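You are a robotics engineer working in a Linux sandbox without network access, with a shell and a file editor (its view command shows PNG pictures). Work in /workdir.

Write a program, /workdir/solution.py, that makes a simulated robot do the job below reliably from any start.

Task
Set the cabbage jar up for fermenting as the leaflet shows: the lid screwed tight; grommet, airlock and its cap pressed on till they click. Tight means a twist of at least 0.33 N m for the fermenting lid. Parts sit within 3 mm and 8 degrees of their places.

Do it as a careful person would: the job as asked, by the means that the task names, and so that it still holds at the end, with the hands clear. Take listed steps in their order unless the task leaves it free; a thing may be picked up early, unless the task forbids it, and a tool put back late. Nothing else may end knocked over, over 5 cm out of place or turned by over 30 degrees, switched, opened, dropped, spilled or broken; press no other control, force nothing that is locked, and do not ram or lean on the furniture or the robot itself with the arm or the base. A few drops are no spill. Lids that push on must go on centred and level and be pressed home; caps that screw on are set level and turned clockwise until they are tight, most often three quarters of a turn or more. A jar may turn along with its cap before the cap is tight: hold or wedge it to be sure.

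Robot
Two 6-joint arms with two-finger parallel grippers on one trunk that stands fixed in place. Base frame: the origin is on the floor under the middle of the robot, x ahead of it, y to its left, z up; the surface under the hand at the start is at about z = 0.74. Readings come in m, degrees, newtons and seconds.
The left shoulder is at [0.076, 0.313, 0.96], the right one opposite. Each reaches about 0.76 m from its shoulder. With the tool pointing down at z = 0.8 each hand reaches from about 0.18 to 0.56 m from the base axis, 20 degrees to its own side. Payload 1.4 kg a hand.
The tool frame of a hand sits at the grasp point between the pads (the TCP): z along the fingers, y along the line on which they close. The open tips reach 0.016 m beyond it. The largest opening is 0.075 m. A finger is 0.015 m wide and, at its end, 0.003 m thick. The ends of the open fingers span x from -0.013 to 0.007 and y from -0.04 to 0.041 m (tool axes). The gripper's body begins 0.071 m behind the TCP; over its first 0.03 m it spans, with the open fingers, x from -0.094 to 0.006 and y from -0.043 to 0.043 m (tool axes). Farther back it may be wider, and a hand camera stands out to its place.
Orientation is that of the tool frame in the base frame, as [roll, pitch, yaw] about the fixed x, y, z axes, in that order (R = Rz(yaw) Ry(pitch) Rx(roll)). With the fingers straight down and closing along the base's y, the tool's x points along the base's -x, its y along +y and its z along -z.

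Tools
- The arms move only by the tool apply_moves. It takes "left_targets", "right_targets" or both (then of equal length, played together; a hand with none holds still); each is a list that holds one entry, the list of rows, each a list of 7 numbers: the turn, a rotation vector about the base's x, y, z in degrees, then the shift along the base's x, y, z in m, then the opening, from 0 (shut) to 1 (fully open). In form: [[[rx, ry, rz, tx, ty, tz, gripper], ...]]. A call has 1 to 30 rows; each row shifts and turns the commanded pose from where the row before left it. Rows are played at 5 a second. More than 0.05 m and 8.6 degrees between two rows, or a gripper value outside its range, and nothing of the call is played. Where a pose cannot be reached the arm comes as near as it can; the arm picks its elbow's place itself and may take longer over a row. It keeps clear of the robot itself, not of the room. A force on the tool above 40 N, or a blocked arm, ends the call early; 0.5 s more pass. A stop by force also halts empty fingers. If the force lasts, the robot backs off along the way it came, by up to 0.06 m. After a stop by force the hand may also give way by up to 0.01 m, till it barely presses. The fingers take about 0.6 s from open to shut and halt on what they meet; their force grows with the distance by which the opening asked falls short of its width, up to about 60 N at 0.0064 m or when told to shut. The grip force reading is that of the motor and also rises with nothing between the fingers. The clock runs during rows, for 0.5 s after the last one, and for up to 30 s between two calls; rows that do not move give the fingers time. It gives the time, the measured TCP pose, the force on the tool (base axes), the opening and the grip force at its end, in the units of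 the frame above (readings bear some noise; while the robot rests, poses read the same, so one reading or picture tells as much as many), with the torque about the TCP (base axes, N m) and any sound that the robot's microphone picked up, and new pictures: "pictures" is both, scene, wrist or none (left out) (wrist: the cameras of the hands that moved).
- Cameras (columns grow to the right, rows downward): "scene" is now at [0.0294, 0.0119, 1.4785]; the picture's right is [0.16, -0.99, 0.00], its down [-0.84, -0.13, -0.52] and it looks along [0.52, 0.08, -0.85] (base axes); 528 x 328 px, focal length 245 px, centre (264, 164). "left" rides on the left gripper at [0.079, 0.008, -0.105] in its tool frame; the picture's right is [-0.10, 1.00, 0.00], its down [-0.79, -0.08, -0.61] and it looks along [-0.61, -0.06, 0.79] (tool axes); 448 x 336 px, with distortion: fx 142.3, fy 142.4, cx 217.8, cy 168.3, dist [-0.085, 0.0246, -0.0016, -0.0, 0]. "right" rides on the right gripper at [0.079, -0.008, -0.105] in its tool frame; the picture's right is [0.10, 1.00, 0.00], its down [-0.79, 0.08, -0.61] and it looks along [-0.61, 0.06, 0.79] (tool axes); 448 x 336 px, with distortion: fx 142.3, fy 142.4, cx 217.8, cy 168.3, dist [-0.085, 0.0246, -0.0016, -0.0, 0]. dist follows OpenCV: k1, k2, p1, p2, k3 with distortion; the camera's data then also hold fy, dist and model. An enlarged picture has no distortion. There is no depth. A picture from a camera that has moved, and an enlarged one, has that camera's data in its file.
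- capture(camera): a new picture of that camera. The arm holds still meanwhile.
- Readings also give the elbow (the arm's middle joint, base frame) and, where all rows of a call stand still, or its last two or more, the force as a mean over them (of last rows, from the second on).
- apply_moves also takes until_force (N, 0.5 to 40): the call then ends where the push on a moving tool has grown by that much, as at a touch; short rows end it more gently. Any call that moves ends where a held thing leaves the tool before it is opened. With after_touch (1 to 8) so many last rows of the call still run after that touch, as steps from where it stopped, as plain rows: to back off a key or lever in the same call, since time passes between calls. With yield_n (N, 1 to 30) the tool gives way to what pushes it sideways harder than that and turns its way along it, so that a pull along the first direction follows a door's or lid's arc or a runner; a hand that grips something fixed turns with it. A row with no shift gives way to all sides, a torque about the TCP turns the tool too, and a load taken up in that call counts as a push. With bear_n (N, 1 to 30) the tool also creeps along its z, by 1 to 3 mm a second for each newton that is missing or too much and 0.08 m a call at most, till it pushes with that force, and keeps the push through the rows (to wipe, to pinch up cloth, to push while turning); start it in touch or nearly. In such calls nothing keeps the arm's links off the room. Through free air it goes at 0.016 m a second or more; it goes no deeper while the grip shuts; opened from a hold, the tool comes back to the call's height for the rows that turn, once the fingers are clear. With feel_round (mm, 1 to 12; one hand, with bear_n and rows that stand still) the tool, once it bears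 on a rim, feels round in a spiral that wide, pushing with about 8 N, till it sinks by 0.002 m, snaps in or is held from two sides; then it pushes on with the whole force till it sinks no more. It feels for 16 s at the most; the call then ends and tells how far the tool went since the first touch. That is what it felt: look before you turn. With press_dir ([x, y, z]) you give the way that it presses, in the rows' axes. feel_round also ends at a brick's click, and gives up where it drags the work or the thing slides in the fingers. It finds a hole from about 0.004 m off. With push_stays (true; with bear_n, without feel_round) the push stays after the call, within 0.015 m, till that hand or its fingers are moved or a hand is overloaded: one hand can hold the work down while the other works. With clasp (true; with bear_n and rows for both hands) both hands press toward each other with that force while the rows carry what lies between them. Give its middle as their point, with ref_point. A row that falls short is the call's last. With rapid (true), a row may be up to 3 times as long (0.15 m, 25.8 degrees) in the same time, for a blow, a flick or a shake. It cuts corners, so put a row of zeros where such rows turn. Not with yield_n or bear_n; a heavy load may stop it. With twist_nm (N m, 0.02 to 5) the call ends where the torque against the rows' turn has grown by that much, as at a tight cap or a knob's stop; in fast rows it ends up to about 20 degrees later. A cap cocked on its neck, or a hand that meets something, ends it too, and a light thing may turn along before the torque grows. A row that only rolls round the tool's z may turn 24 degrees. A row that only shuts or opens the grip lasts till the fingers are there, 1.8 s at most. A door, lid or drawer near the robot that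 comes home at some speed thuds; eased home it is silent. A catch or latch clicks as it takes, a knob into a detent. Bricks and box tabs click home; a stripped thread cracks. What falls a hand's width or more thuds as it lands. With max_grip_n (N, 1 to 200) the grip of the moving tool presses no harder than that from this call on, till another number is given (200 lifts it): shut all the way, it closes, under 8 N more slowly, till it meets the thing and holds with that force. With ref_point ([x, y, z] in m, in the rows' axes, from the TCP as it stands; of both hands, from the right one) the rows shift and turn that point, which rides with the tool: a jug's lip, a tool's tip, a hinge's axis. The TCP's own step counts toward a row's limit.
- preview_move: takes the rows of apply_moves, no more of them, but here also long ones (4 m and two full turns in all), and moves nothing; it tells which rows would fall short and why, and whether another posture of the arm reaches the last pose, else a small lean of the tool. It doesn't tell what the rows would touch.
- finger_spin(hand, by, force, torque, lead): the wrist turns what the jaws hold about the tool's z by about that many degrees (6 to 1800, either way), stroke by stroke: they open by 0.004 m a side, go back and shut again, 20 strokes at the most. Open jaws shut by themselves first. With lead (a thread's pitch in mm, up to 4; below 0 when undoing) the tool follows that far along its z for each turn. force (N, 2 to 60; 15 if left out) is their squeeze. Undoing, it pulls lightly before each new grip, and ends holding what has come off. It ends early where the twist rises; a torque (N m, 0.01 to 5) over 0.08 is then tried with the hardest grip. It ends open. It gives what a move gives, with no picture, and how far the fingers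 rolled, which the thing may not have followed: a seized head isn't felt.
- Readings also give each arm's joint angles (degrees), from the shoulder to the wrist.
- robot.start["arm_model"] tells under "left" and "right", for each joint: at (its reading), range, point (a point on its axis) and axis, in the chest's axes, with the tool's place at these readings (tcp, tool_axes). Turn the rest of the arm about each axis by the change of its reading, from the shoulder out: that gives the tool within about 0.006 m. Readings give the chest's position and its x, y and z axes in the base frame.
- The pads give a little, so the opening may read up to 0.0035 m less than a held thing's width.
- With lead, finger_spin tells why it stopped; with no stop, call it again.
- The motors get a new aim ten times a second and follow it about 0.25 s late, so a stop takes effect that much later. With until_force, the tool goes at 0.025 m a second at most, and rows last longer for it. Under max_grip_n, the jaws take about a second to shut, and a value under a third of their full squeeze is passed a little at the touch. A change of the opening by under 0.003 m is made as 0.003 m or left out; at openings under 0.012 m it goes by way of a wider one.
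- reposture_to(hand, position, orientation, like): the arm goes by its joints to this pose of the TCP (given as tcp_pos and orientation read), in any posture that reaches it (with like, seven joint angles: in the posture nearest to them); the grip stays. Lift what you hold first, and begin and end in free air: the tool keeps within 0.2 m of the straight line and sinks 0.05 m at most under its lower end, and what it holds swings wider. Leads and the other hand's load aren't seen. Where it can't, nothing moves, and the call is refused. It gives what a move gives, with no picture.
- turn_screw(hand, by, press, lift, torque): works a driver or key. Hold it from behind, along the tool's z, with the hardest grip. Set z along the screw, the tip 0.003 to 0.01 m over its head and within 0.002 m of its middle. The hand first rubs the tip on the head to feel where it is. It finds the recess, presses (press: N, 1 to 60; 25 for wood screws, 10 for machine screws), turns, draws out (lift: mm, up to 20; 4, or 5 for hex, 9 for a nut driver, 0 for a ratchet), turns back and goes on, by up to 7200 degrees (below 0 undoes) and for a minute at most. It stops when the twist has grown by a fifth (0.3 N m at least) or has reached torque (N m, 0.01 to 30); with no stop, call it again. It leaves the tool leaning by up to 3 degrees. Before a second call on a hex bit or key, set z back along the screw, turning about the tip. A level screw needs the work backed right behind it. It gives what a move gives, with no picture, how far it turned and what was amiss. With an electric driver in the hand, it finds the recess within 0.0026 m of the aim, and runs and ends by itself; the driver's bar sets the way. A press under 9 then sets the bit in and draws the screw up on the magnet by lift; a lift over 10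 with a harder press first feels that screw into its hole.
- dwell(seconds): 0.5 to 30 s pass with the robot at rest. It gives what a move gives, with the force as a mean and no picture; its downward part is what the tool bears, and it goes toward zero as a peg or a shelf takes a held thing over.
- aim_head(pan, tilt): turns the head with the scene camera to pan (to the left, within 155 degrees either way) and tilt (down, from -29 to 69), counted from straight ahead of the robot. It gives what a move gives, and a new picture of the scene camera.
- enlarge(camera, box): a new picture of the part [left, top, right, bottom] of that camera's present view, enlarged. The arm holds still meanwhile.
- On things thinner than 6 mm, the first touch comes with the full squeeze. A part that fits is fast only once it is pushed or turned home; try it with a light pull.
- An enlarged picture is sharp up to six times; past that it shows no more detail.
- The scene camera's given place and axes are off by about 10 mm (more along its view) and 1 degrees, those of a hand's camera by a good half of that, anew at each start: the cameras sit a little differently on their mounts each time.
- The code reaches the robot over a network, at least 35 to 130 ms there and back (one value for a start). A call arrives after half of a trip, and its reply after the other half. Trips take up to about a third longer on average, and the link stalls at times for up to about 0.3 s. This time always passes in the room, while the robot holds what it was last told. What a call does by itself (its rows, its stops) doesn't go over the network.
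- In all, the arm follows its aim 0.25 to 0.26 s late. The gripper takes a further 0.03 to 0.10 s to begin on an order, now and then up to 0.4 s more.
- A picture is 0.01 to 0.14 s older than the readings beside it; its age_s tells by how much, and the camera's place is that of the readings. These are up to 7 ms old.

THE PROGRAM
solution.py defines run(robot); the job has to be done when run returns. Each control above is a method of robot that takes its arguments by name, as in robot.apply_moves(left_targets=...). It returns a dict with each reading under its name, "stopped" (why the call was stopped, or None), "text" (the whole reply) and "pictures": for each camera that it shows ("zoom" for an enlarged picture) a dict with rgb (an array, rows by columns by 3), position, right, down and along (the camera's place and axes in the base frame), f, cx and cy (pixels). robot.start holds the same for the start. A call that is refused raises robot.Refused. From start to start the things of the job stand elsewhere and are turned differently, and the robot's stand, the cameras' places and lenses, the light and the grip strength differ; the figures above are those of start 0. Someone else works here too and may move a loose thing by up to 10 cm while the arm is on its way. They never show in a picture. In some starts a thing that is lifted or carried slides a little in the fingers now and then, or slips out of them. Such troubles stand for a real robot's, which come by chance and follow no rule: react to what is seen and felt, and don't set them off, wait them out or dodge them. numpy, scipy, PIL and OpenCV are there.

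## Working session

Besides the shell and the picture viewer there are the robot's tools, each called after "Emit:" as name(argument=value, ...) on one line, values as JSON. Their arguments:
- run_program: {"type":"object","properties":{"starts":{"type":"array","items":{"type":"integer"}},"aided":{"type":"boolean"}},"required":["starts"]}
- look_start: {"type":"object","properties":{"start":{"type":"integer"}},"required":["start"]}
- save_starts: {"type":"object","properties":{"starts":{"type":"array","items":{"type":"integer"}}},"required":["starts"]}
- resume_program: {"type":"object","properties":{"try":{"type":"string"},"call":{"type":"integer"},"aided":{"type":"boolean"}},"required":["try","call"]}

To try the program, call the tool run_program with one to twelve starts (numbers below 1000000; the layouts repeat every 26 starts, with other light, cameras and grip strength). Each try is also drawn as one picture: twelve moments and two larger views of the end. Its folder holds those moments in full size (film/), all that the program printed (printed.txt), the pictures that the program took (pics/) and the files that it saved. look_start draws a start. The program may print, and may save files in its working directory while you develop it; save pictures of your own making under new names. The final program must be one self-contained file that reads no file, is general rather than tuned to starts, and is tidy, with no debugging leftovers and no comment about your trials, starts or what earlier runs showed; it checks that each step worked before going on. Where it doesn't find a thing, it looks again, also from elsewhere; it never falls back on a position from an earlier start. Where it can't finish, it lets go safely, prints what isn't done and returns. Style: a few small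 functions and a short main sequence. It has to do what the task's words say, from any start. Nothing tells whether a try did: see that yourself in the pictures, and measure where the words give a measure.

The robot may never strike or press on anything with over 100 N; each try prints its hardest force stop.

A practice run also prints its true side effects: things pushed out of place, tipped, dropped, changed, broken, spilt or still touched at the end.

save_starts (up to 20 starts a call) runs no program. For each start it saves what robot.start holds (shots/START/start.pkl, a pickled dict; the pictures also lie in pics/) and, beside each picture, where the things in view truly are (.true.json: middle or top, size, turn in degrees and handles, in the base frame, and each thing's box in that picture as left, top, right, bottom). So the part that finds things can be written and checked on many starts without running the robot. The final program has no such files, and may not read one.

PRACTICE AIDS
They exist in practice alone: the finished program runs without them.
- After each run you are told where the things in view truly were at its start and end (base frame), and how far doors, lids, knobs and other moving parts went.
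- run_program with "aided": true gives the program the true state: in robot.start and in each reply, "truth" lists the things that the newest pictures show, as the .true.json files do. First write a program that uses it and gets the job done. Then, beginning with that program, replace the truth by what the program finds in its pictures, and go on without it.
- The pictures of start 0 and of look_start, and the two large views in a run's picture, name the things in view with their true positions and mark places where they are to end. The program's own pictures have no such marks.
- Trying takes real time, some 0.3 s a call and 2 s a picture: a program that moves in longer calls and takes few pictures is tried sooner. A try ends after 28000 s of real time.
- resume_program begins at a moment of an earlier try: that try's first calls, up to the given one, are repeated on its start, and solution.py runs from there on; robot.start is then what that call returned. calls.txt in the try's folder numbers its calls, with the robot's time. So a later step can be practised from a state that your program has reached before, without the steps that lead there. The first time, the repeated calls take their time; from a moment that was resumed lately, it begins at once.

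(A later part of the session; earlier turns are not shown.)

```bash
cd /workdir && cat job.py
```

```text
from geo import *
from parts import *
from vis import *
from arm import *
from bench import *
from plan import *

# ---------------------------------------------------------------- looking

SLIDES = np.array([(2, 2, 2, 4, 5, 4), (5, 2, 5, 5, 15, 5)]) * np.repeat([MM, DEG], 3)  # of a thing in the fingers


def park(bench, arm):
    T = pose((0.25, 0.42 * arm.sense, 0.87), UP * 25 * DEG * arm.sense) @ DOWN
    if norm(twist(arm.tool(), T)[:3]) > 0.04:
        travel(bench, arm, T)


def reach(bench, arm, T, gap):
    """Brings an open hand to a pose, with the other out of its way."""
    park(bench, bench.arms[arm is bench.arms[0]])
    arm.reset()
    arm.opening = gap
    travel(bench, arm, T)


def fingertip(view, tip, knuckle):
    """The pixel of a finger's very end, which stands out dark before the table."""
    pixel = view.pixels(tip)
    way, corner = unit(pixel - view.pixels(knuckle)), np.maximum(pixel.astype(int) - 45, 0)
    patch = view.rgb[corner[1]:corner[1] + 90, corner[0]:corner[0] + 90] @ np.float32([1, 0, -0.5])
    patch = cv2.resize(cv2.GaussianBlur(patch, (0, 0), 0.8), None, fx=4, fy=4).clip(0, 255).astype(np.uint8)
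    _, labels = cv2.connectedComponents(cv2.threshold(patch, 0, 1, cv2.THRESH_BINARY_INV | cv2.THRESH_OTSU)[1])
    finger = np.argwhere(labels == np.bincount(labels[-1], labels[-1] > 0).argmax())[:, ::-1] / 4 - 0.375 + corner
    return finger[finger @ way > (finger @ way).max() - 3].mean(0) + 1.5 * way


def calibrate(bench, arm):
    """Finds where a hand's camera sits from the fingertips that it sees, and how the table looks to it."""
    A, b = [], []
    for gap in (0.03, FULL_GAP):
        arm.fingers(gap)
        view = bench.look(arm, arm.tool()[:3, 3], 0.1)
        arm.wood, view.camera = np.median(chroma(view.rgb)[:80], (0, 1))[:2] * 0.89, arm.mount
        for side in (-1, 1):
            tip = np.array([5 * MM, side * (arm.gap / 2 + 1.1 * MM), TIP])
            ray = view.ray(fingertip(view, tip, tip + np.array([0, 2 * side, -10]) * MM))
            A.append(np.eye(3) - np.outer(ray, ray))
            b.append(A[-1] @ (tip - arm.mount[:3, 3]))
    shift, residue = np.linalg.lstsq(np.vstack(A), np.hstack(b), rcond=None)[:2]
    if residue[0] < (2 * MM) ** 2:
        arm.mount = pose(shift) @ arm.mount


def spot_things(bench, eye, points, size):
    """Looks at points of the table for the jar and the loose things; gives those that it finds."""
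    views = [bench.look(eye, np.r_[point, BOARD], size) for point in points]
    found = [JAR] if eye is bench.head and bench.find(eye, views, JAR) else []
    for view in views if JAR.pose is not None else []:
        view.hide(view.silhouette(JAR.shape, JAR.pose))
        for thing in THINGS[1:]:
            if thing.base.home:
                view.hide(view.silhouette(thing.shape, seat_pose(thing, thing.seat)))
    return found + [thing for thing in THINGS[eye is bench.head:] if not thing.home and bench.find(eye, views, thing)]


def survey(bench):
    """Looks over the table with the head's camera."""
    for arm in bench.arms:
        park(bench, arm)
    bench.map_fittings()
    return spot_things(bench, bench.head, [(x, y) for x in (0.5, 0.28) for y in (0.33, 0.06, -0.21)], 0.33)


def look_down(bench, point, axis=UP, distance=0.07):
    """Brings the hand that has the best view along an axis over a point."""
    holds = LEANS[:6] @ pose(UP * -distance)
    arm, T = best_pose(bench, pose(point), holds, FULL_GAP, 0,
                       lambda arm, T: 12 - 12 * abs(unit((T @ arm.mount)[..., :3, 3] - point) @ axis))
    reach(bench, arm, T, FULL_GAP)
    return arm


def scour(bench, thing):
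    """Looks over the table for a thing with the hands' cameras."""
    for x, y in ((0.47, 0.27), (0.5, 0.06), (0.47, -0.15), (0.28, -0.2), (0.28, 0.2)):
        arm = look_down(bench, np.array([x, y, BOARD]), distance=0.16)
        if thing in spot_things(bench, arm, np.array([x, y]) + block((-0.07, 0.07), (-0.08, 0.08), 0)[:, :2], 0.2):
            return True


def float_is_reversed(view):
    """Whether an end of the float that faces the camera belies its pose: the hollow end is dark within a lighter rim."""
    facing = unit(view.camera[:3, 3] - middle_of(FLOAT)) @ FLOAT.pose[:3, 2]
    circles = np.multiply.outer((2, 4, 6, 8, 10, 10.7, 11.3), SPINS[:, :3, 0]) * MM + UP * FLOAT.shape.height * (facing > 0)
    light = sample(view.colours[..., 2], view.pixels(moved(FLOAT.pose, circles)))
    hollow = np.median(light[4:].max(0)) - 1.5 * np.percentile(light[:4], 30) > 1
    return facing > 0.3 if hollow else facing < -0.6


def turn_float(bench, arm, view, like):
    """Takes the float, whose outline says little of that, to be turned like a pose; tells whether the view agrees."""
    T = pose(middle_of(FLOAT) - moved(like, FLOAT.shape.middle[None])[0]) @ like
    bench.believe(FLOAT, T, spread(5 * MM, 5 * MM, 5 * DEG))
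    return bench.track(arm, view, FLOAT)


def inspect(bench, thing):
    """Looks at a thing from close by, and at what it sits on; tells whether it is there."""
    middle = middle_of(thing) + UP * 0.06 * (thing is JAR)
    end_on = thing is FLOAT or tilt_of(thing.pose) < 30 * DEG
    arm = look_down(bench, middle, thing.pose[:3, 2] if end_on else unit(UP + thing.pose[:3, 2] * 0.4))
    view = bench.look(arm, middle, 0.11 + 0.6 * thing.shape.height)
    seen = bench.find(arm, [view], thing)
    if seen and thing is FLOAT and float_is_reversed(view):
        turn_float(bench, arm, view, FLOAT.shape.flipped(FLOAT.pose))
    if on_jar(thing):
        view.hide(view.silhouette(thing.shape, thing.pose) * seen)
        bench.loosen(JAR, spread(3 * MM, 0, 0))
        if not [mark for mark in MARKS[thing] if bench.track(arm, view, mark)] and (bench.seek(arm, view, MARKS[thing][0]) or seen):
            raise Setback("the jar is not where it was")
    return seen


def locate(bench, thing):
    """Finds a thing: where it was put, on the table, on the jar, or else by looking all over."""
    if on_jar(thing) and inspect(bench, thing):
        return
    if on_jar(thing):
        thing.pose = None
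    if thing in survey(bench) and inspect(bench, thing):
        return
    if JAR.home:
        bench.believe(thing, seat_pose(thing, thing.rest), spread(4 * MM, 4 * MM, 6 * DEG))
        if inspect(bench, thing):
            return
    thing.pose = None
    if not (scour(bench, thing) and inspect(bench, thing)):
        raise Lost(f"the {thing.name} is nowhere to be seen")


def watch(bench, arm, thing):
    """Looks at a thing that lies before the fingers."""
    before = thing.pose
    view = bench.look(arm, middle_of(thing) + UP * 0.04 * (thing is JAR), 0.1 + 0.5 * thing.shape.height)
    seen = bench.find(arm, [view], thing)
    if thing is FLOAT and tilt_of(before) > 45 * DEG and norm(thing.pose[:3, 2] - before[:3, 2]) > 0.15:
        seen = turn_float(bench, arm, view, before)
    if not seen or norm(thing.pose[:3, 2] - before[:3, 2]) > 0.3 or norm(twist(before, thing.pose)[:3]) > 0.025:
        raise Setback(f"the {thing.name} is not where it was")


def sight(bench, arm, marks=()):
    """Looks at how a thing sits in the fingers, and at the marks below it; gives the marks that it finds."""
    thing, T = arm.held, arm.held_pose()
    view = bench.look(arm, T[:3, 3] - UP * 0.015 if marks else moved(T, thing.shape.middle[None])[0], 0.14)
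    A = lever(T[:3, 3] - arm.tool()[:3, 3]) @ np.kron(np.eye(2), arm.tool()[:3, :3])
    found = max((fit(view, thing, T, A @ np.diag(slide ** 2) @ A.T) for slide in SLIDES), key=lambda found: found.evidence)
    if found.quality < FAINT_FIT or arm.gap < arm.grip_gap - 4 * MM:
        raise Setback(f"the {thing.name} has slipped")
    arm.in_hand = inv(arm.tool()) @ found.pose
    view.hide(view.silhouette(thing.shape, found.pose))
    return [mark for mark in marks if bench.track(arm, view, mark)]


# ---------------------------------------------------------------- picking and placing

NUDGES = (0, 0), (0, 0), (-2, 0), (2, 0), (0, -2), (0, 2)  # of the aim at a seat, in mm along and across the line of sight


def approach(bench, arm, thing, T, gap):
    """Brings the fingers to tool pose T at a thing, homing in on it by sight."""
    def aim():
        return spun_like(thing.pose, start) @ inv(start) @ T

    start = thing.pose
    reach(bench, arm, raised(T, HOVER), max(gap, 0.055))
    watch(bench, arm, thing)
    arm.opening = gap
    arm.line(raised(aim(), 18 * MM))
    watch(bench, arm, thing)
    arm.line(aim(), 0.006)
    arm.settle(aim(), 1 * MM)


def grasp(bench, arm, thing, grip, T):
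    approach(bench, arm, thing, T, grip.gap)
    arm.fingers(grip.shut * MM, grip.squeeze)
    if not (grip.shut or grip.width) - 6 < arm.gap / MM < grip.width + 2.5:
        raise Setback(f"the fingers missed the {thing.name}")
    arm.held, arm.in_hand, arm.grip_gap = thing, inv(arm.tool()) @ thing.pose, arm.gap
    arm.in_hand[1, 3] -= moved(arm.in_hand, UP[None] * grip.height * MM)[0, 1] + grip.aside * MM


def let_go(bench, arm):
    """Eases the grip, so that the jar does not rock, opens the fingers a little and draws them up and away."""
    thing, T = arm.held, arm.held_pose()
    if thing is JAR:
        bench.stand_jar(T, 5 * MM)
    else:
        bench.believe(thing, T, spread(3 * MM, 3 * MM, 4 * DEG))
    arm.held = None
    arm.reset()
    for squeeze in (10, 5, 2, 1) if on_jar(thing) else ():
        arm.fingers(arm.opening, squeeze)
    arm.unclasp()
    arm.rise(HOVER)


def holding_at(arm, where):
    """The tool pose that has the held thing at a pose, spun as it is now."""
    return spun_like(where, arm.held_pose()) @ inv(arm.in_hand)


def carry(bench, arm, places, rise):
    """Carries the held thing to rise above the handiest of some poses, and gives that pose."""
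    rated = [rate(bench, arm, {arm.held: None}, where, inv(arm.in_hand)[None], arm.gap + 6 * MM, rise) for where in places]
    _, T, where = handiest([(costs, arm, poses, where) for (costs, poses), where in zip(rated, places)], rise)
    travel(bench, arm, raised(T, rise))
    return where


def set_down(bench, arm, places):
    where = carry(bench, arm, places, 30 * MM)
    arm.line(holding_at(arm, where), 0.006, push=0.5)
    arm.line(holding_at(arm, raised(where, -3 * MM)), push=arm.held.weight + 2, rest=2)
    let_go(bench, arm)


def bring_to_jar(bench, arm):
    """Carries the held thing to well over its seat, following the jar if that stands elsewhere."""
    thing = arm.held
    for _ in range(3):
        carry(bench, arm, [seat_pose(thing, thing.release)], (thing.entry - thing.release + 30) * MM)
        bench.loosen(JAR, spread(3 * MM, 0, 0))
        if sight(bench, arm, MARKS[thing]):
            return
        view = bench.look(arm, seat_pose(thing, thing.seat - 25)[:3, 3], 0.3)
        view.hide(view.silhouette(thing.shape, arm.held_pose()))
        bench.seek(arm, view, MARKS[thing][0])
    raise Setback("the jar is not where it was")


def line_up(bench, arm, nudge):
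    """Brings the held thing, by sight, to just over its seat."""
    hold_over_seat(arm, arm.held.entry - 2, 14, 2 * MM)
    for tolerance in (1 * MM, 0.5 * MM):
        sight(bench, arm, MARKS[arm.held])
        hold_over_seat(arm, arm.held.entry - 2, 7, tolerance, nudge)


def height_of(arm):
    """How many mm the foot of the held thing is over that of its base."""
    return (inv(arm.held.base.pose) @ arm.held_pose())[2, 3] / MM


def hold_over_seat(arm, height, drop, tolerance, nudge=(0, 0)):
    """Holds a thing so that lowering it by drop will bring it onto its seat's axis at a height, both in mm."""
    seat = seat_pose(arm.held, height)
    away = unit((seat - arm.camera())[:3, 3] * (1, 1, 0))
    seat[:3, 3] += ((arm.held.parallax + nudge[0]) * away + nudge[1] * np.cross(UP, away)) * MM
    q, _ = arm.joints(holding_at(arm, seat), arm.q)
    T = arm.tool(arm.hinged(q, -drop * MM))
    if abs(twist(arm.tool(), T)[2]) > 3 * MM:
        arm.line(T, 0.006)
    arm.settle(T, tolerance, arm.in_hand[:3, 3])


def enters(bench, arm, nudge):
    """One try at starting the held thing into or onto its base; a close fit that catches on the rim feels round for its place."""
    thing = arm.held
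    started = max(thing.release, thing.entry - (10 if thing in LOOSE_FITS else 15))
    caught = (thing.entry + started) / 2 + 1
    line_up(bench, arm, nudge)
    arm.lower((height_of(arm) - started) * MM)
    if height_of(arm) > caught and thing not in LOOSE_FITS:
        arm.bear(4, feel_round=5)
    return height_of(arm) < caught


def insert(bench, arm):
    """Starts the held thing into or onto its base, aiming a little differently each time that it catches."""
    thing = arm.held
    if not any(enters(bench, arm, nudge) for nudge in NUDGES):
        raise Setback(f"the {thing.name} catches on its way in")
    if thing in LOOSE_FITS:
        hold_over_seat(arm, thing.release, 6, 2 * MM)
        view = bench.look(arm, arm.held_pose()[:3, 3], 0.16)
        view.hide(view.silhouette(thing.shape, arm.held_pose()))
        for mark in MARKS[thing]:
            bench.track(arm, view, mark)
    else:
        sight(bench, arm)
        if tilt_of(arm.held_pose()) > 11 * DEG:
            raise Setback(f"the {thing.name} goes in askew")


def put_on_seat(bench, arm):
    thing = arm.held
    if thing in LOOSE_FITS:
        hold_over_seat(arm, thing.release, 0 if thing is FLOAT else 4, 0.5 * MM)
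    if thing is not FLOAT:
        arm.lower((height_of(arm) - thing.release + 1) * MM)
    if height_of(arm) > thing.release + 7:
        raise Setback(f"the {thing.name} does not go in")
    let_go(bench, arm)
    bench.believe(thing, seat_pose(thing, thing.rest), spread(3 * MM, 1 * MM, 2 * DEG))


def place(bench, thing):
    """Takes a thing to its seat, or to a spare spot if it has to be taken another way."""
    arm, T, grip, spare = route(bench, thing)
    grasp(bench, arm, thing, grip, T)
    if thing in LOOSE_FITS and off_seat(thing, thing.pose) < 22:
        return put_on_seat(bench, arm)
    arm.rise(HOVER + 15 * MM * on_jar(thing))
    if thing is JAR:
        return set_down(bench, arm, [pose(WORK_SPOT)])
    sight(bench, arm)
    if spare is not None:
        bench.mishaps.append(T)
        return set_down(bench, arm, [spare])
    bring_to_jar(bench, arm)
    insert(bench, arm)
    put_on_seat(bench, arm)


def hover_over_top(bench, thing, gap):
    """Brings the fingertips of one hand to just over a thing's top."""
    holds = pose(UP * (thing.shape.height + 3 * MM)) @ LEANS[:5] @ pose(UP * -TIP)
    arm, T = best_pose(bench, thing.pose, holds, gap, HOVER, lambda arm, T: TILTS[:5] / (15 * DEG))
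    approach(bench, arm, thing, T, gap)
    return arm


def centre_float(bench):
    """Slides the float, which is out of the fingers' grasp in the airlock, to the middle with their tips."""
    arm = hover_over_top(bench, FLOAT, 0)
    T, seat = raised(arm.tool(), -5 * MM), seat_pose(FLOAT, FLOAT.seat)
    arm.line(T, 0.002, push=1, rest=1)
    arm.drag((seat - FLOAT.pose)[:3, 3] * (1, 1, 0))
    arm.reset()
    arm.rise(HOVER)
    bench.believe(FLOAT, seat, spread(3 * MM, 1 * MM, 2 * DEG))


def off_seat(thing, T, tilt=0):
    """How many mm a thing at pose T is from its seat's axis; infinite unless it sits level and at the right height."""
    x, y, z = (inv(seat_pose(thing, 0)) @ T)[:3, 3] / MM
    return np.hypot(x, y) if thing.seat - 8 < z < thing.rest + 4 and tilt_of(T) < max(tilt, 1.7 * MM / thing.shape.radius) else np.inf


# ---------------------------------------------------------------- fastening

TIGHT = 0.65
STROKE = 100 * DEG


def grip_lid(bench, roll):
    """Grips the lid from straight above, with the wrist rolled about so far."""
    arm, T = best_pose(bench, pose(LID.pose[:3, 3]), holds_for(LID.grip)[:1], LID.grip.gap, HOVER,
                       lambda arm, T: 20 * abs(arm.sense * arm.joints(T)[0][..., 5] - roll))
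    grasp(bench, arm, LID, LID.grip, T)
    return arm


def turn_lid(arm, start, angles, press, **options):
    """Turns the held lid clockwise through angles, counted from tool pose start, and bears on it."""
    axis = pose((start @ arm.in_hand)[:3, 3])
    path = arm.joints(axis @ pose(turn=np.outer(angles, -UP)) @ inv(axis) @ start, arm.q)[0]
    arm.follow(path, push=press, **options)


def run_down(arm):
    """One stroke of the wrist; tells whether the lid met its stop."""
    start = arm.tool()
    turn_lid(arm, start, [0], 12, rest=2)
    try:
        turn_lid(arm, start, np.linspace(0, STROKE, 21)[1:], 12, twist_nm=0.3)
    except Setback as stop:
        if "torque" in str(stop):
            return True
        raise
    return False


def tighten(arm):
    """Twists the lid in short steps, pressing the jar onto the table; tells whether it took the twist."""
    arm.fingers(0, 60)
    start = arm.tool()
    turn_lid(arm, start, [0], 28, rest=2)
    for _ in range(6):
        turn_lid(arm, start, [7 * DEG - twist(start, arm.tool())[5]], 28, rest=2)
        if arm.reply[arm.side + "_wrist_torque"][2] > TIGHT:
            return True
    return False


def screw_down(bench):
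    """Screws the lid on, stroke by stroke, till it takes the twist that is asked, with some to spare."""
    at_stop = False
    for _ in range(16):
        arm = grip_lid(bench, 15 * DEG if at_stop else STROKE / 2)
        tight, at_stop = (tighten(arm), False) if at_stop else (False, run_down(arm))
        let_go(bench, arm)
        bench.stand_jar(LID.pose, 5 * MM)
        if tight:
            return
    raise Setback("the lid does not get tight")


def press_home(bench, thing):
    """Presses a thing down till it clicks: a solid top with the fingertips, the airlock body in a firm grip."""
    if thing is BODY:
        arm, T = best_pose(bench, BODY.pose, holds_for(BODY.grip)[:5], BODY.grip.gap, HOVER, lambda arm, T: TILTS[:5] / (15 * DEG))
        grasp(bench, arm, BODY, BODY.grip, T)
        arm.fingers(0, 60)
    else:
        arm = hover_over_top(bench, thing, 15 * MM)
    T = raised(arm.tool(), (thing.seat - thing.rest - 4) * MM)
    for force in range(2, 70, 9):
        if not bench.clicked and arm.reply[arm.side + "_contact_force"][2] < 32:
            arm.line(T, 0.003, push=force, rest=2)
    if arm.held:
        let_go(bench, arm)
    else:
        arm.rise(HOVER)
    if not bench.clicked:
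        raise Setback(f"the {thing.name} does not click")


def fasten(bench, thing):
    if thing is LID:
        screw_down(bench)
    elif thing in (GROMMET, BODY, CAP) and not bench.clicked:
        press_home(bench, thing)


# ---------------------------------------------------------------- the job

def free_hand(bench, arm):
    """Leaves what a hand holds on its seat or on free table, and lifts the hand clear."""
    thing = arm.held
    if thing and arm.gap < arm.grip_gap - 4 * MM:
        arm.held = thing.pose = None
    elif thing and off_seat(thing, arm.held_pose(), 11 * DEG) < 20:
        return let_go(bench, arm)
    elif thing:
        arm.rise(HOVER)
        with suppress(Setback):
            sight(bench, arm)
        with suppress(Setback):
            return set_down(bench, arm, spare_poses(bench, arm, thing) + [JAR.pose] * (thing is JAR))
        return set_down(bench, arm, spare_poses(bench, arm, thing, SPINS @ DOWN @ arm.in_hand))
    arm.unclasp()
    if bench.crowding(arm.tool(), hand_points(arm.gap), 20 * MM, {}) > 0:
        arm.rise(HOVER)


def assemble(bench, thing):
    """Gets one thing home, trying afresh after a setback; tells whether it worked."""
    thing.home, misses = False, 0
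    bench.heard.clear()
    for attempt in range(16):
        try:
            for arm in bench.arms:
                free_hand(bench, arm)
            locate(bench, thing)
            if off_seat(thing, thing.pose) < thing.leeway + min(attempt / 10, 1.2):
                fasten(bench, thing)
                thing.home = True
                restack()
                return True
            if thing is FLOAT and off_seat(thing, thing.pose) < 12:
                centre_float(bench)
            elif thing is WEIGHT and attempt and not on_jar(thing) and not assemble(bench, DISC):
                break
            else:
                place(bench, thing)
        except (Setback, bench.robot.Refused, LinAlgError, cv2.error) as setback:
            print(f"{thing.name}: {setback}")
            bench.mishaps += [arm.tool() for arm in bench.arms]
            if (misses := misses + isinstance(setback, Lost)) > 1:
                break
    return False


def withdraw(bench):
    """Empties both hands and takes them out of the way."""
    for step in (free_hand, park):
        for arm in bench.arms:
            with suppress(Setback, bench.robot.Refused):
                step(bench, arm)


def run(robot):
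    bench = Bench(robot)
    withdraw(bench)
    for arm in bench.arms:
        calibrate(bench, arm)
    for thing in THINGS:
        bench.mishaps.clear()
        if not assemble(bench, thing):
            print("Not done:", ", ".join(part.name for part in THINGS if not part.home))
            break
    withdraw(bench)
```

```bash
cd /workdir && cat parts.py arm.py
```

```text
from geo import *

# ---------------------------------------------------------------- the things of the job

@dataclass
class Grip:
    """A way to pinch a thing; lengths in mm."""
    height: float             # of the pinch, on the thing's axis
    width: float              # of the thing there
    beyond: float             # how far the fingertips reach past the pinch
    squeeze: float            # in N
    slack: float = 14         # how much wider than the thing the fingers open
    aside: float = 0          # distance of the pinch from the axis
    shut: float = 0           # opening to which the fingers close, on a soft thing
    ahead: float = 0          # shift of the pinch away from the hand's camera

    @property
    def gap(self):
        return min(75, self.width + self.slack) * MM


@dataclass(eq=False)
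class Thing:
    """A part: its look, how it is gripped, where it belongs (lengths in mm) and what is known of its pose."""
    name: str
    shape: Shape
    colour: tuple             # palest and deepest (red, blue) against the table's, tolerance, least and most brightness
    grip: Grip
    makeshift: Grip = None    # another grip, for turning it over
    core: Shape = None        # what shows the colour, if not the whole shape
    contrast: float = 0.018   # least slope of brightness or colour that counts as one of its edges
    parallax: float = 0       # how far beyond its seat a hand's camera sees it when it is right over it
    lies: bool = False        # whether it can rest on its side
    tilt: float = 0           # lean of the hand, in degrees, that suits the fitting best
    fussy: float = 1          # how much that lean matters
    weight: float = 0         # in N
    base: "Thing" = None      # what it goes onto
    seat: float = 0           # height of its foot over that of its base when it is home
    entry: float = 0          # that height where the two first meet
    release: float = 0        # that height where the fingers let go
    proud: float = 0          # how far it rests over its seat till it is fastened
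    leeway: float = 6         # how far from the axis it may seem to be and yet count as seated
    pose: np.ndarray = None
    home: bool = False

    @property
    def rest(self):
        return self.seat + self.proud


JAR = Thing(
    "jar", Shape((0, 0), (47.5, 0), (47.5, 13), (46, 14), (46, 98), (43.7, 104.7), (39.6, 111.3), (36, 116), (31.2, 120.5), (31.2, 122.7),
                 (33.3, 123.8), (33.3, 126), (31.2, 127), (31.2, 142), (29, 142), (29, 119), (44.3, 103), (44.3, 100), (0, 100)),
    colour=((0.1, 0.32), (0.42, 0.52), 0.17, -1.6, 0.4), core=Shape((0, 78), (44, 78), (44, 100), (0, 100)),
    grip=Grip(131, 65, 8, 60), tilt=10, weight=9, leeway=30)
DISC = Thing(
    "press disc", Shape((0, 0), (27.5, 0), (27.5, 2.9), (4.9, 2.9), (4.9, 36.5), (3.5, 39.2), (0, 39.2)),
    colour=((-0.42, 0.08), (-0.95, -0.18), 0.17, -1.5, 0.6), contrast=0.014, parallax=1.4,
    grip=Grip(33, 9.7, 6, 25), tilt=15, fussy=2,
    base=JAR, seat=100, entry=142, release=100, leeway=2.2)
WEIGHT = Thing(
    "weight", Shape((5.4, 0), (24.5, 0), (25.3, 1), (25.3, 14), (23.6, 16.2), (12.8, 16.2), (12.8, 31.3), (11.4, 33), (5.4, 33)),
    colour=((-0.135, 0.11), (-0.1, 0.04), 0.055, -1, 0.7), contrast=0.014, parallax=0.6,
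    grip=Grip(28, 25.6, 5, 35, slack=10), tilt=12, fussy=3, weight=0.8,
    base=JAR, seat=103, entry=139, release=103, leeway=1.3)
RING = Thing(
    "sealing ring", Shape((25.8, 0), (27.7, 0), (28.2, 4.9), (32.45, 4.9), (32.45, 7.3), (25.8, 7.3)),
    colour=((0.43, 0.06), (0.7, -0.13), 0.14, -1.3, 0.6), contrast=0.03, parallax=1,
    grip=Grip(6, 6.6, 4.5, 10, aside=29.1), tilt=10,
    base=JAR, seat=137.2, entry=142, release=137.2, leeway=2.7)
LID = Thing(
    "lid", Shape((34, 0), (37.35, 0), (37.35, 18), (20, 18.5), (20, 35.3), (9.3, 35.3), (9.3, 15), (34, 15)),
    colour=((-0.25, 0.28), (-0.2, 0.22), 0.1, -1.3, 0), contrast=0.013, parallax=2,
    grip=Grip(28, 40, 5, 28), tilt=5, weight=0.5,
    base=JAR, seat=128.3, entry=144.4, release=135, proud=6.7, leeway=20)
GROMMET = Thing(
    "grommet", Shape((4.5, 0), (7.3, 0), (8.8, 2.6), (8.8, 9.8), (12.2, 9.8), (13.7, 11.4), (13.7, 20.2), (12.3, 21.9), (6, 21.9),
                     (4.5, 20.3)),
    colour=((-0.2, 0.26), (-0.1, 0.15), 0.15, -3, -0.6), parallax=-1, lies=True,
    grip=Grip(17, 26.4, 7, 60, shut=22.5, ahead=3), fussy=0.5,
    base=LID, seat=25.7, entry=35.3, release=27.5, proud=1.5)
BODY = Thing(
    "airlock body", Shape((0, 0), (3.3, 0), (4.4, 1.6), (4.4, 18.1), (8, 18.1), (8, 20.9), (18.1, 27.3), (18.1, 84), (16.5, 84),
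                          (16.5, 31), (0, 31)),
    colour=((-0.34, 0.33), (-0.6, 0.55), 0.09, -0.6, 2), core=Shape((0, 24), (18, 27), (18, 84), (0, 84)), parallax=1.3, lies=True,
    grip=Grip(55, 36, 9, 20), makeshift=Grip(6, 8.8, 8, 40), tilt=55, fussy=0.5,
    base=GROMMET, seat=3.8, entry=22, release=5.5, proud=1.7, leeway=20)
FLOAT = Thing(
    "airlock float", Shape((10.4, 0), (12.15, 0), (12.15, 36), (0, 36), (0, 33.5), (10.4, 33.5)),
    colour=((-0.06, -0.45), (0.03, -1.6), 0.25, -1.5, 0.8), contrast=0.06, parallax=1.3, lies=True,
    grip=Grip(31, 24, 4, 10), makeshift=Grip(8, 24, 4, 10), tilt=10, fussy=2,
    base=BODY, seat=43, entry=84, release=65, leeway=1.6)
CAP = Thing(
    "airlock cap", Shape((18.5, 0), (20.4, 0), (20.4, 15.8), (0, 15.8), (0, 13), (18.5, 13)),
    colour=((0.35, 0.19), (1.15, 0.08), 0.15, -1.6, 0.5), contrast=0.03, parallax=-0.4,
    grip=Grip(9.5, 41, 5, 15), fussy=0.5,
    base=BODY, seat=72, entry=84, release=76, proud=3)
THINGS = [JAR, DISC, WEIGHT, RING, LID, GROMMET, BODY, FLOAT, CAP]
LOOSE_FITS = DISC, WEIGHT, FLOAT
MARKS = {DISC: [JAR], WEIGHT: [JAR], RING: [JAR], LID: [JAR, RING],  # what each thing is lined up by
         GROMMET: [LID], BODY: [LID, GROMMET], FLOAT: [LID, BODY], CAP: [LID, BODY]}
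from geo import *
from vis import *

# ---------------------------------------------------------------- the arms

TIP = 16 * MM
FULL_GAP = 75 * MM
DOWN = pose(turn=(0, np.pi, 0))
FINGER = np.array([(0, -5, 5, 2.5), (4, -9, 6, 3), (8, -13, 6.5, 3.3), (14, -19, 7, 4.5), (20, -25, 7, 6.5), (27, -31, 7, 9.5),
                   (35, -39, 7, 13), (43, -47, 7, 17), (52, -65, 7, 21), (60, -90, 7, 24), (75, -94, 7, 25)]) * MM


def block(xs, ys, zs):
    return np.stack(np.meshgrid(xs, ys, zs), -1).reshape(-1, 3)


HOUSING = MM * np.vstack([block(np.linspace(-94, 6, 5), (-45, 0, 45), (-60, -100)),
                          block((-78, -44, -10), (-34, 0, 34), (-140, -185, -240)),
                          *(block(x, (-32, 0, 32), z) for x, z in ((59, -120), (79, -105), (99, -90), (114, -110), (74, -140)))])


def finger_points(gap, side):
    """Points on a finger, in the tool frame; a row of FINGER is height over the tip, back, front and thickness."""
    return np.vstack([block(np.linspace(back, front, 2 + int((front - back) / 0.012)), side * (gap / 2 + np.r_[0, thick]), TIP - height)
                      for height, back, front, thick in FINGER])


def hand_points(gap):
    return np.vstack([finger_points(gap, -1), finger_points(gap, 1), HOUSING])


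class Arm:
    """One arm. Poses are true ones: error holds what is known of its joint offsets, sag and tool mounting."""
    JOINTS = [0, 1, 3, 4, 5, 6]
    PLAY = np.array([0.35, 1.35, 1.1, 1.2, 1.15, 0.85]) * DEG
    STIFFNESS = np.array([80, 90, 90, 20, 10, 10])
    DOUBT = np.r_[np.array([1, 1.5, 1.5, 3, 2.5, 3, 0, 2, 2, 2, 0, 0]) * DEG, [1.5 * MM] * 3, [0.7 * DEG] * 3]

    def __init__(self, robot, side, heard):
        start, self.robot, self.side, self.heard = robot.start, robot, side, heard
        model = start["arm_model"][side]
        chest = pose(start["chest position"], Rotation.from_matrix(np.transpose(start["chest axes"])).as_rotvec())
        self.zero, self.limits = (np.radians(model[key])[self.JOINTS] for key in ("at", "range"))
        self.axes = unit(np.array(model["axis"])[self.JOINTS] @ chest[:3, :3].T)
        self.pivots = moved(chest, np.array(model["point"])[self.JOINTS])
        self.screws = np.zeros((6, 4, 4))
        self.screws[:, :3, :3] = np.cross(np.eye(3), self.axes[:, None])
        self.screws[:, :3, 3] = np.cross(self.pivots, self.axes)
        self.end = chest @ pose(model["tcp"], Rotation.from_matrix(np.transpose(model["tool_axes"])).as_rotvec())
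        self.error, self.play, self.opening = np.zeros(18), np.outer((-1, 1), self.PLAY), FULL_GAP
        self.held = self.in_hand = self.grip_gap = None
        self.wood, self.lens = (0, 0), start["pictures"][side]
        self.read(start)
        self.mount, self.last_look = inv(self.reading) @ camera_pose(self.lens), self.q
        self.reset()

    @property
    def sense(self):
        """1 for the left arm and -1 for the right, which is its mirror image."""
        return np.sign(self.pivots[0, 1])

    def chain(self, q):
        """Tool poses and Jacobians for joint angles, by the maker's model."""
        T, axes, pivots = np.broadcast_to(np.eye(4), q.shape[:-1] + (4, 4)), [], []
        for i, screw in enumerate(self.screws):
            axes.append(T[..., :3, :3] @ self.axes[i])
            pivots.append(T[..., :3, :3] @ self.pivots[i] + T[..., :3, 3])
            angle = (q[..., i] - self.zero[i])[..., None, None]
            T = T @ (np.eye(4) + np.sin(angle) * screw + (1 - np.cos(angle)) * (screw @ screw))
        T, axes, pivots = T @ self.end, np.stack(axes, -1), np.stack(pivots, -1)
        return T, np.concatenate([np.cross(axes, T[..., :3, 3:] - pivots, axis=-2), axes], -2)

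    def slack(self, q):
        return self.error[:6] + self.error[6:12] * self.chain(q)[1][..., 2, :]

    def tool(self, q=None):
        q = self.q if q is None else q
        return self.chain(q + self.slack(q))[0] @ pose(self.error[12:15], self.error[15:])

    def camera(self):
        return self.tool() @ self.mount

    def held_pose(self):
        return self.tool() @ self.in_hand

    def sensitivity(self, point):
        """How a point that rides with the tool shifts and turns with each entry of error."""
        T, J = self.tool(), self.chain(self.q + self.slack(self.q))[1]
        return lever(point - T[:3, 3]) @ np.c_[J, J * J[2], np.kron(np.eye(2), T[:3, :3])]

    def joints(self, T, near=None):
        """Joint readings for true tool poses, and their margin to the limits (negative: out of reach)."""
        T = T @ inv(pose(self.error[12:15], self.error[15:]))
        q = np.array(np.broadcast_to(np.array([0, 40, 95, 30, 90, 0]) * DEG if near is None else near, T.shape[:-2] + (6,)))
        if near is None:
            away = T[..., :3, 3] - self.pivots[0]
            q[..., 0] = -self.sense * np.arctan2(away[..., 1], away[..., 0])
            q[..., 5] = self.sense * twist(self.chain(q)[0], T)[..., 5]
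        weights = np.array([1, 1, 1, 0.2, 0.2, 0.2])
        for _ in range(18):
            now, J = self.chain(q)
            miss, J = twist(now, T) * weights, J * weights[:, None]
            step = solve(J.swapaxes(-1, -2) @ J + 3e-5 * np.eye(6), J.swapaxes(-1, -2) @ miss[..., None])[..., 0]
            q += step / np.maximum(1, abs(step).max(-1, keepdims=True) / 0.4)
            q[..., 2] = np.maximum(q[..., 2], 10 * DEG)
        q[..., 5] = (q[..., 5] + np.pi) % (2 * np.pi) - np.pi
        q -= self.slack(q - self.slack(q))
        margin = np.minimum(q - self.limits[:, 0] - [0, 0, 22 * DEG, 0, 0, 0], self.limits[:, 1] - q).min(-1) - 4 * DEG
        return q, np.where(norm(miss, axis=-1) < 0.3 * MM, margin, -1)

    def read(self, reply):
        """Takes the readings over; the finely read tool pose sharpens the joint angles."""
        self.reply, self.gap = reply, reply[self.side + "_width"]
        self.heard += re.findall("snap|click|pop", reply["text"].partition("heard:")[2])
        turn = Rotation.from_euler("xyz", reply[self.side + "_orientation"], degrees=True)
        self.reading = pose(reply[self.side + "_tcp_pos"], turn.as_rotvec())
        q = np.radians(reply[self.side + "_joint angles"])[self.JOINTS]
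        T, J = self.chain(q)
        weights = np.array([10, 10, 10, 1, 1, 1])
        self.q = q + np.linalg.lstsq(np.vstack([J * weights[:, None], np.eye(6)]), np.r_[twist(T, self.reading) * weights, np.zeros(6)])[0]

    def rows(self, way):
        poses = self.chain(np.array(way))[0]
        changes = twist(poses[:-1], poses[1:])
        return np.c_[changes[:, 3:] / DEG, changes[:, :3], np.full(len(changes), min(1, self.opening / FULL_GAP))].tolist()

    def is_barred(self, T, rise):
        """Whether the robot's own body is in the way of a tool pose, or nearly so, coming from rise above it."""
        over, at = self.joints(pose([(-12 * MM, 0, rise), (-12 * MM, 0, 0)]) @ T)[0]
        rows = self.rows([*np.linspace(self.command, over, 27), *np.linspace(over, at, 4)[1:]])
        return "robot's body" in self.robot.preview_move(**{self.side + "_targets": [rows]})["text"]

    def send(self, commands, step=0.035, rest=0, **options):
        """Plays joint commands as rows; gives the reason if they are stopped."""
        way = [self.command]
        for command in commands:
            change = twist(*self.chain(np.array([way[-1], command]))[0])
            count = 1 + int(max(norm(change[:3]) / step, norm(change[3:]) / (7 * DEG), abs(command - way[-1]).max() / (7 * DEG)))
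            way += list(np.linspace(way[-1], command, count + 1)[1:])
        rows, self.command = self.rows(way + way[-1:] * rest), way[-1]
        for first in range(0, len(rows), 30):
            self.read(self.robot.apply_moves(**{self.side + "_targets": [rows[first:first + 30]]}, pictures="none", **options))
            if stop := self.reply["stopped"]:
                self.reset()
                return stop

    def reset(self):
        """Commands the arm to where it stands, which ends any push."""
        self.command = self.q.copy()
        position, orientation, angles = (self.reply[self.side + key] for key in ("_tcp_pos", "_orientation", "_joint angles"))
        with suppress(self.robot.Refused):
            self.read(self.robot.reposture_to(hand=self.side, position=position, orientation=orientation, like=angles))

    def give(self, q, force):
        """How far the joints yield when the tool exerts a force."""
        return force @ self.chain(q)[1][:3] / self.STIFFNESS

    def follow(self, path, push=0, **options):
        """Moves through joint angles, leading each joint by its play; push is a force to bear down with."""
        start, last, way, commands = self.q, self.q.copy(), np.zeros(6), []
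        force, (low, high) = UP * ((self.held.weight if self.held else 0) - push), self.play
        for q in path:
            going = abs(q - last) > (0.06 + 0.03 * push) * DEG
            way[going], last[going] = np.sign(q - last)[going], q[going]
            commands.append(q + np.choose(way.astype(int) + 1, [low, (low + high) / 2, high]) + self.give(q, force))
        if stop := self.send([*np.linspace(self.command, commands[0], 4)[1:], *commands[1:]], **options):
            raise Setback(stop)
        lag = self.command - self.q - self.give(self.q, force)
        if abs(lag).max() > (12 if push else 5) * DEG:
            self.reset()
            raise Setback("the arm does not get where it is sent")
        if not push:
            self.learn_play(way * (abs(self.q - start) > 0.25 * DEG), lag)

    def learn_play(self, way, lag):
        """Learns how far each joint lags behind its command, going down and going up."""
        for side, sign in enumerate((-1, 1)):
            miss = lag - self.play[side]
            miss *= (way == sign) | (miss * sign > 0)
            self.play[side] += 0.7 * miss
            self.play[1 - side] += 0.2 * miss
        middle, half = self.play.mean(0).clip(-2 * DEG, 2 * DEG), np.clip((self.play[1] - self.play[0]) / 2, 0.3 * self.PLAY, 2 * self.PLAY)
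        self.play = np.array([middle - half, middle + half])

    def line(self, T, step=0.01, **options):
        """Moves the tool straight to a pose."""
        start = self.tool()
        change = twist(start, T)
        count = 1 + int(max(norm(change[:3]) / step, norm(change[3:]) / (5 * DEG)))
        path, margin = self.joints(np.array([nudged(start, change * (i + 1) / count) for i in range(count)]), self.q)
        if margin.min() < -3 * DEG:
            raise Setback("a pose is out of reach")
        self.follow(path, **options)

    def rise(self, height):
        """Lifts the tool by height, or as far as the arm reaches."""
        path, margin = self.joints(np.array([raised(self.tool(), h) for h in np.linspace(0, height, 6)]), self.q)
        self.follow(path[:max(1, np.cumprod(margin > -3 * DEG).sum())])

    def hinged(self, q, drop):
        """The joint angles once the shoulder alone has lowered the tool."""
        return q - np.eye(6)[1] * drop / self.chain(q)[1][2, 1]

    def lower(self, drop):
        """Lowers the tool a short way by the shoulder alone, which keeps its line better than several joints do."""
        self.follow(np.linspace(self.q, self.hinged(self.q, max(drop, 0)), 5)[1:], push=0.5, rest=1)

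    def settle(self, T, tolerance, point=np.zeros(3)):
        """Corrects, by as few joints as will do, till a point of the tool is where pose T has it."""
        carry, weights = lever(T[:3, :3] @ point), np.array([1, 1, 0.45, 0.04, 0.04, 0.01])
        for patience in np.linspace(1, 2.4, 15):
            miss, free = carry @ twist(self.tool(), T), np.ones(6, bool)
            if norm((weights * miss)[:3]) < tolerance * patience and norm(miss[3:5]) < 1.2 * DEG * patience:
                break
            for _ in range(3):
                J = weights[:, None] * (carry @ self.chain(self.q)[1]) * free
                step = solve(J.T @ J + np.diag([0.1, 0.05, 0.05, 0.01, 0.01, 0.01]) ** 2, J.T @ (weights * miss))
                free &= abs(step) > 0.08 * DEG
            if not free.any():
                break
            self.follow([self.q + step * free])

    def drag(self, shift):
        """Shifts the tool, which bears on something, by a few mm, pulling harder till it has followed."""
        start, step = self.tool()[:3, 3], solve(self.chain(self.q)[1], np.r_[unit(shift) * 1.3 * MM, 0, 0, 0])
        for _ in range(14):
            if (self.tool()[:3, 3] - start) @ unit(shift) > norm(shift) - 0.3 * MM or self.send([self.command + step]):
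                break

    def bear(self, force, rows=5, **options):
        """Bears down with a force for a while."""
        if not self.send([], rest=rows, bear_n=force, press_dir=[0, 0, -1], **options):
            self.reset()

    def fingers(self, gap, squeeze=200):
        self.opening = gap
        return self.send([], rest=6, max_grip_n=squeeze)

    def unclasp(self):
        """Opens the fingers a little, but does not leave them jammed in a narrow place."""
        stop = self.fingers(min(FULL_GAP, self.gap + 9 * MM))
        if self.gap < self.opening - 2.5 * MM and not stop:
            self.fingers(self.gap - 3.2 * MM)


class Head:
    """The scene camera; error holds what is known of its true place."""
    DOUBT = np.r_[[12 * MM] * 3, [1.2 * DEG] * 3]
    side = "scene"

    def __init__(self):
        self.error, self.wood, self.lens = np.zeros(6), (0, 0), None

    def camera(self):
        return nudged(camera_pose(self.lens), self.error)

    def sensitivity(self, point):
        return lever(point - self.camera()[:3, 3])
```

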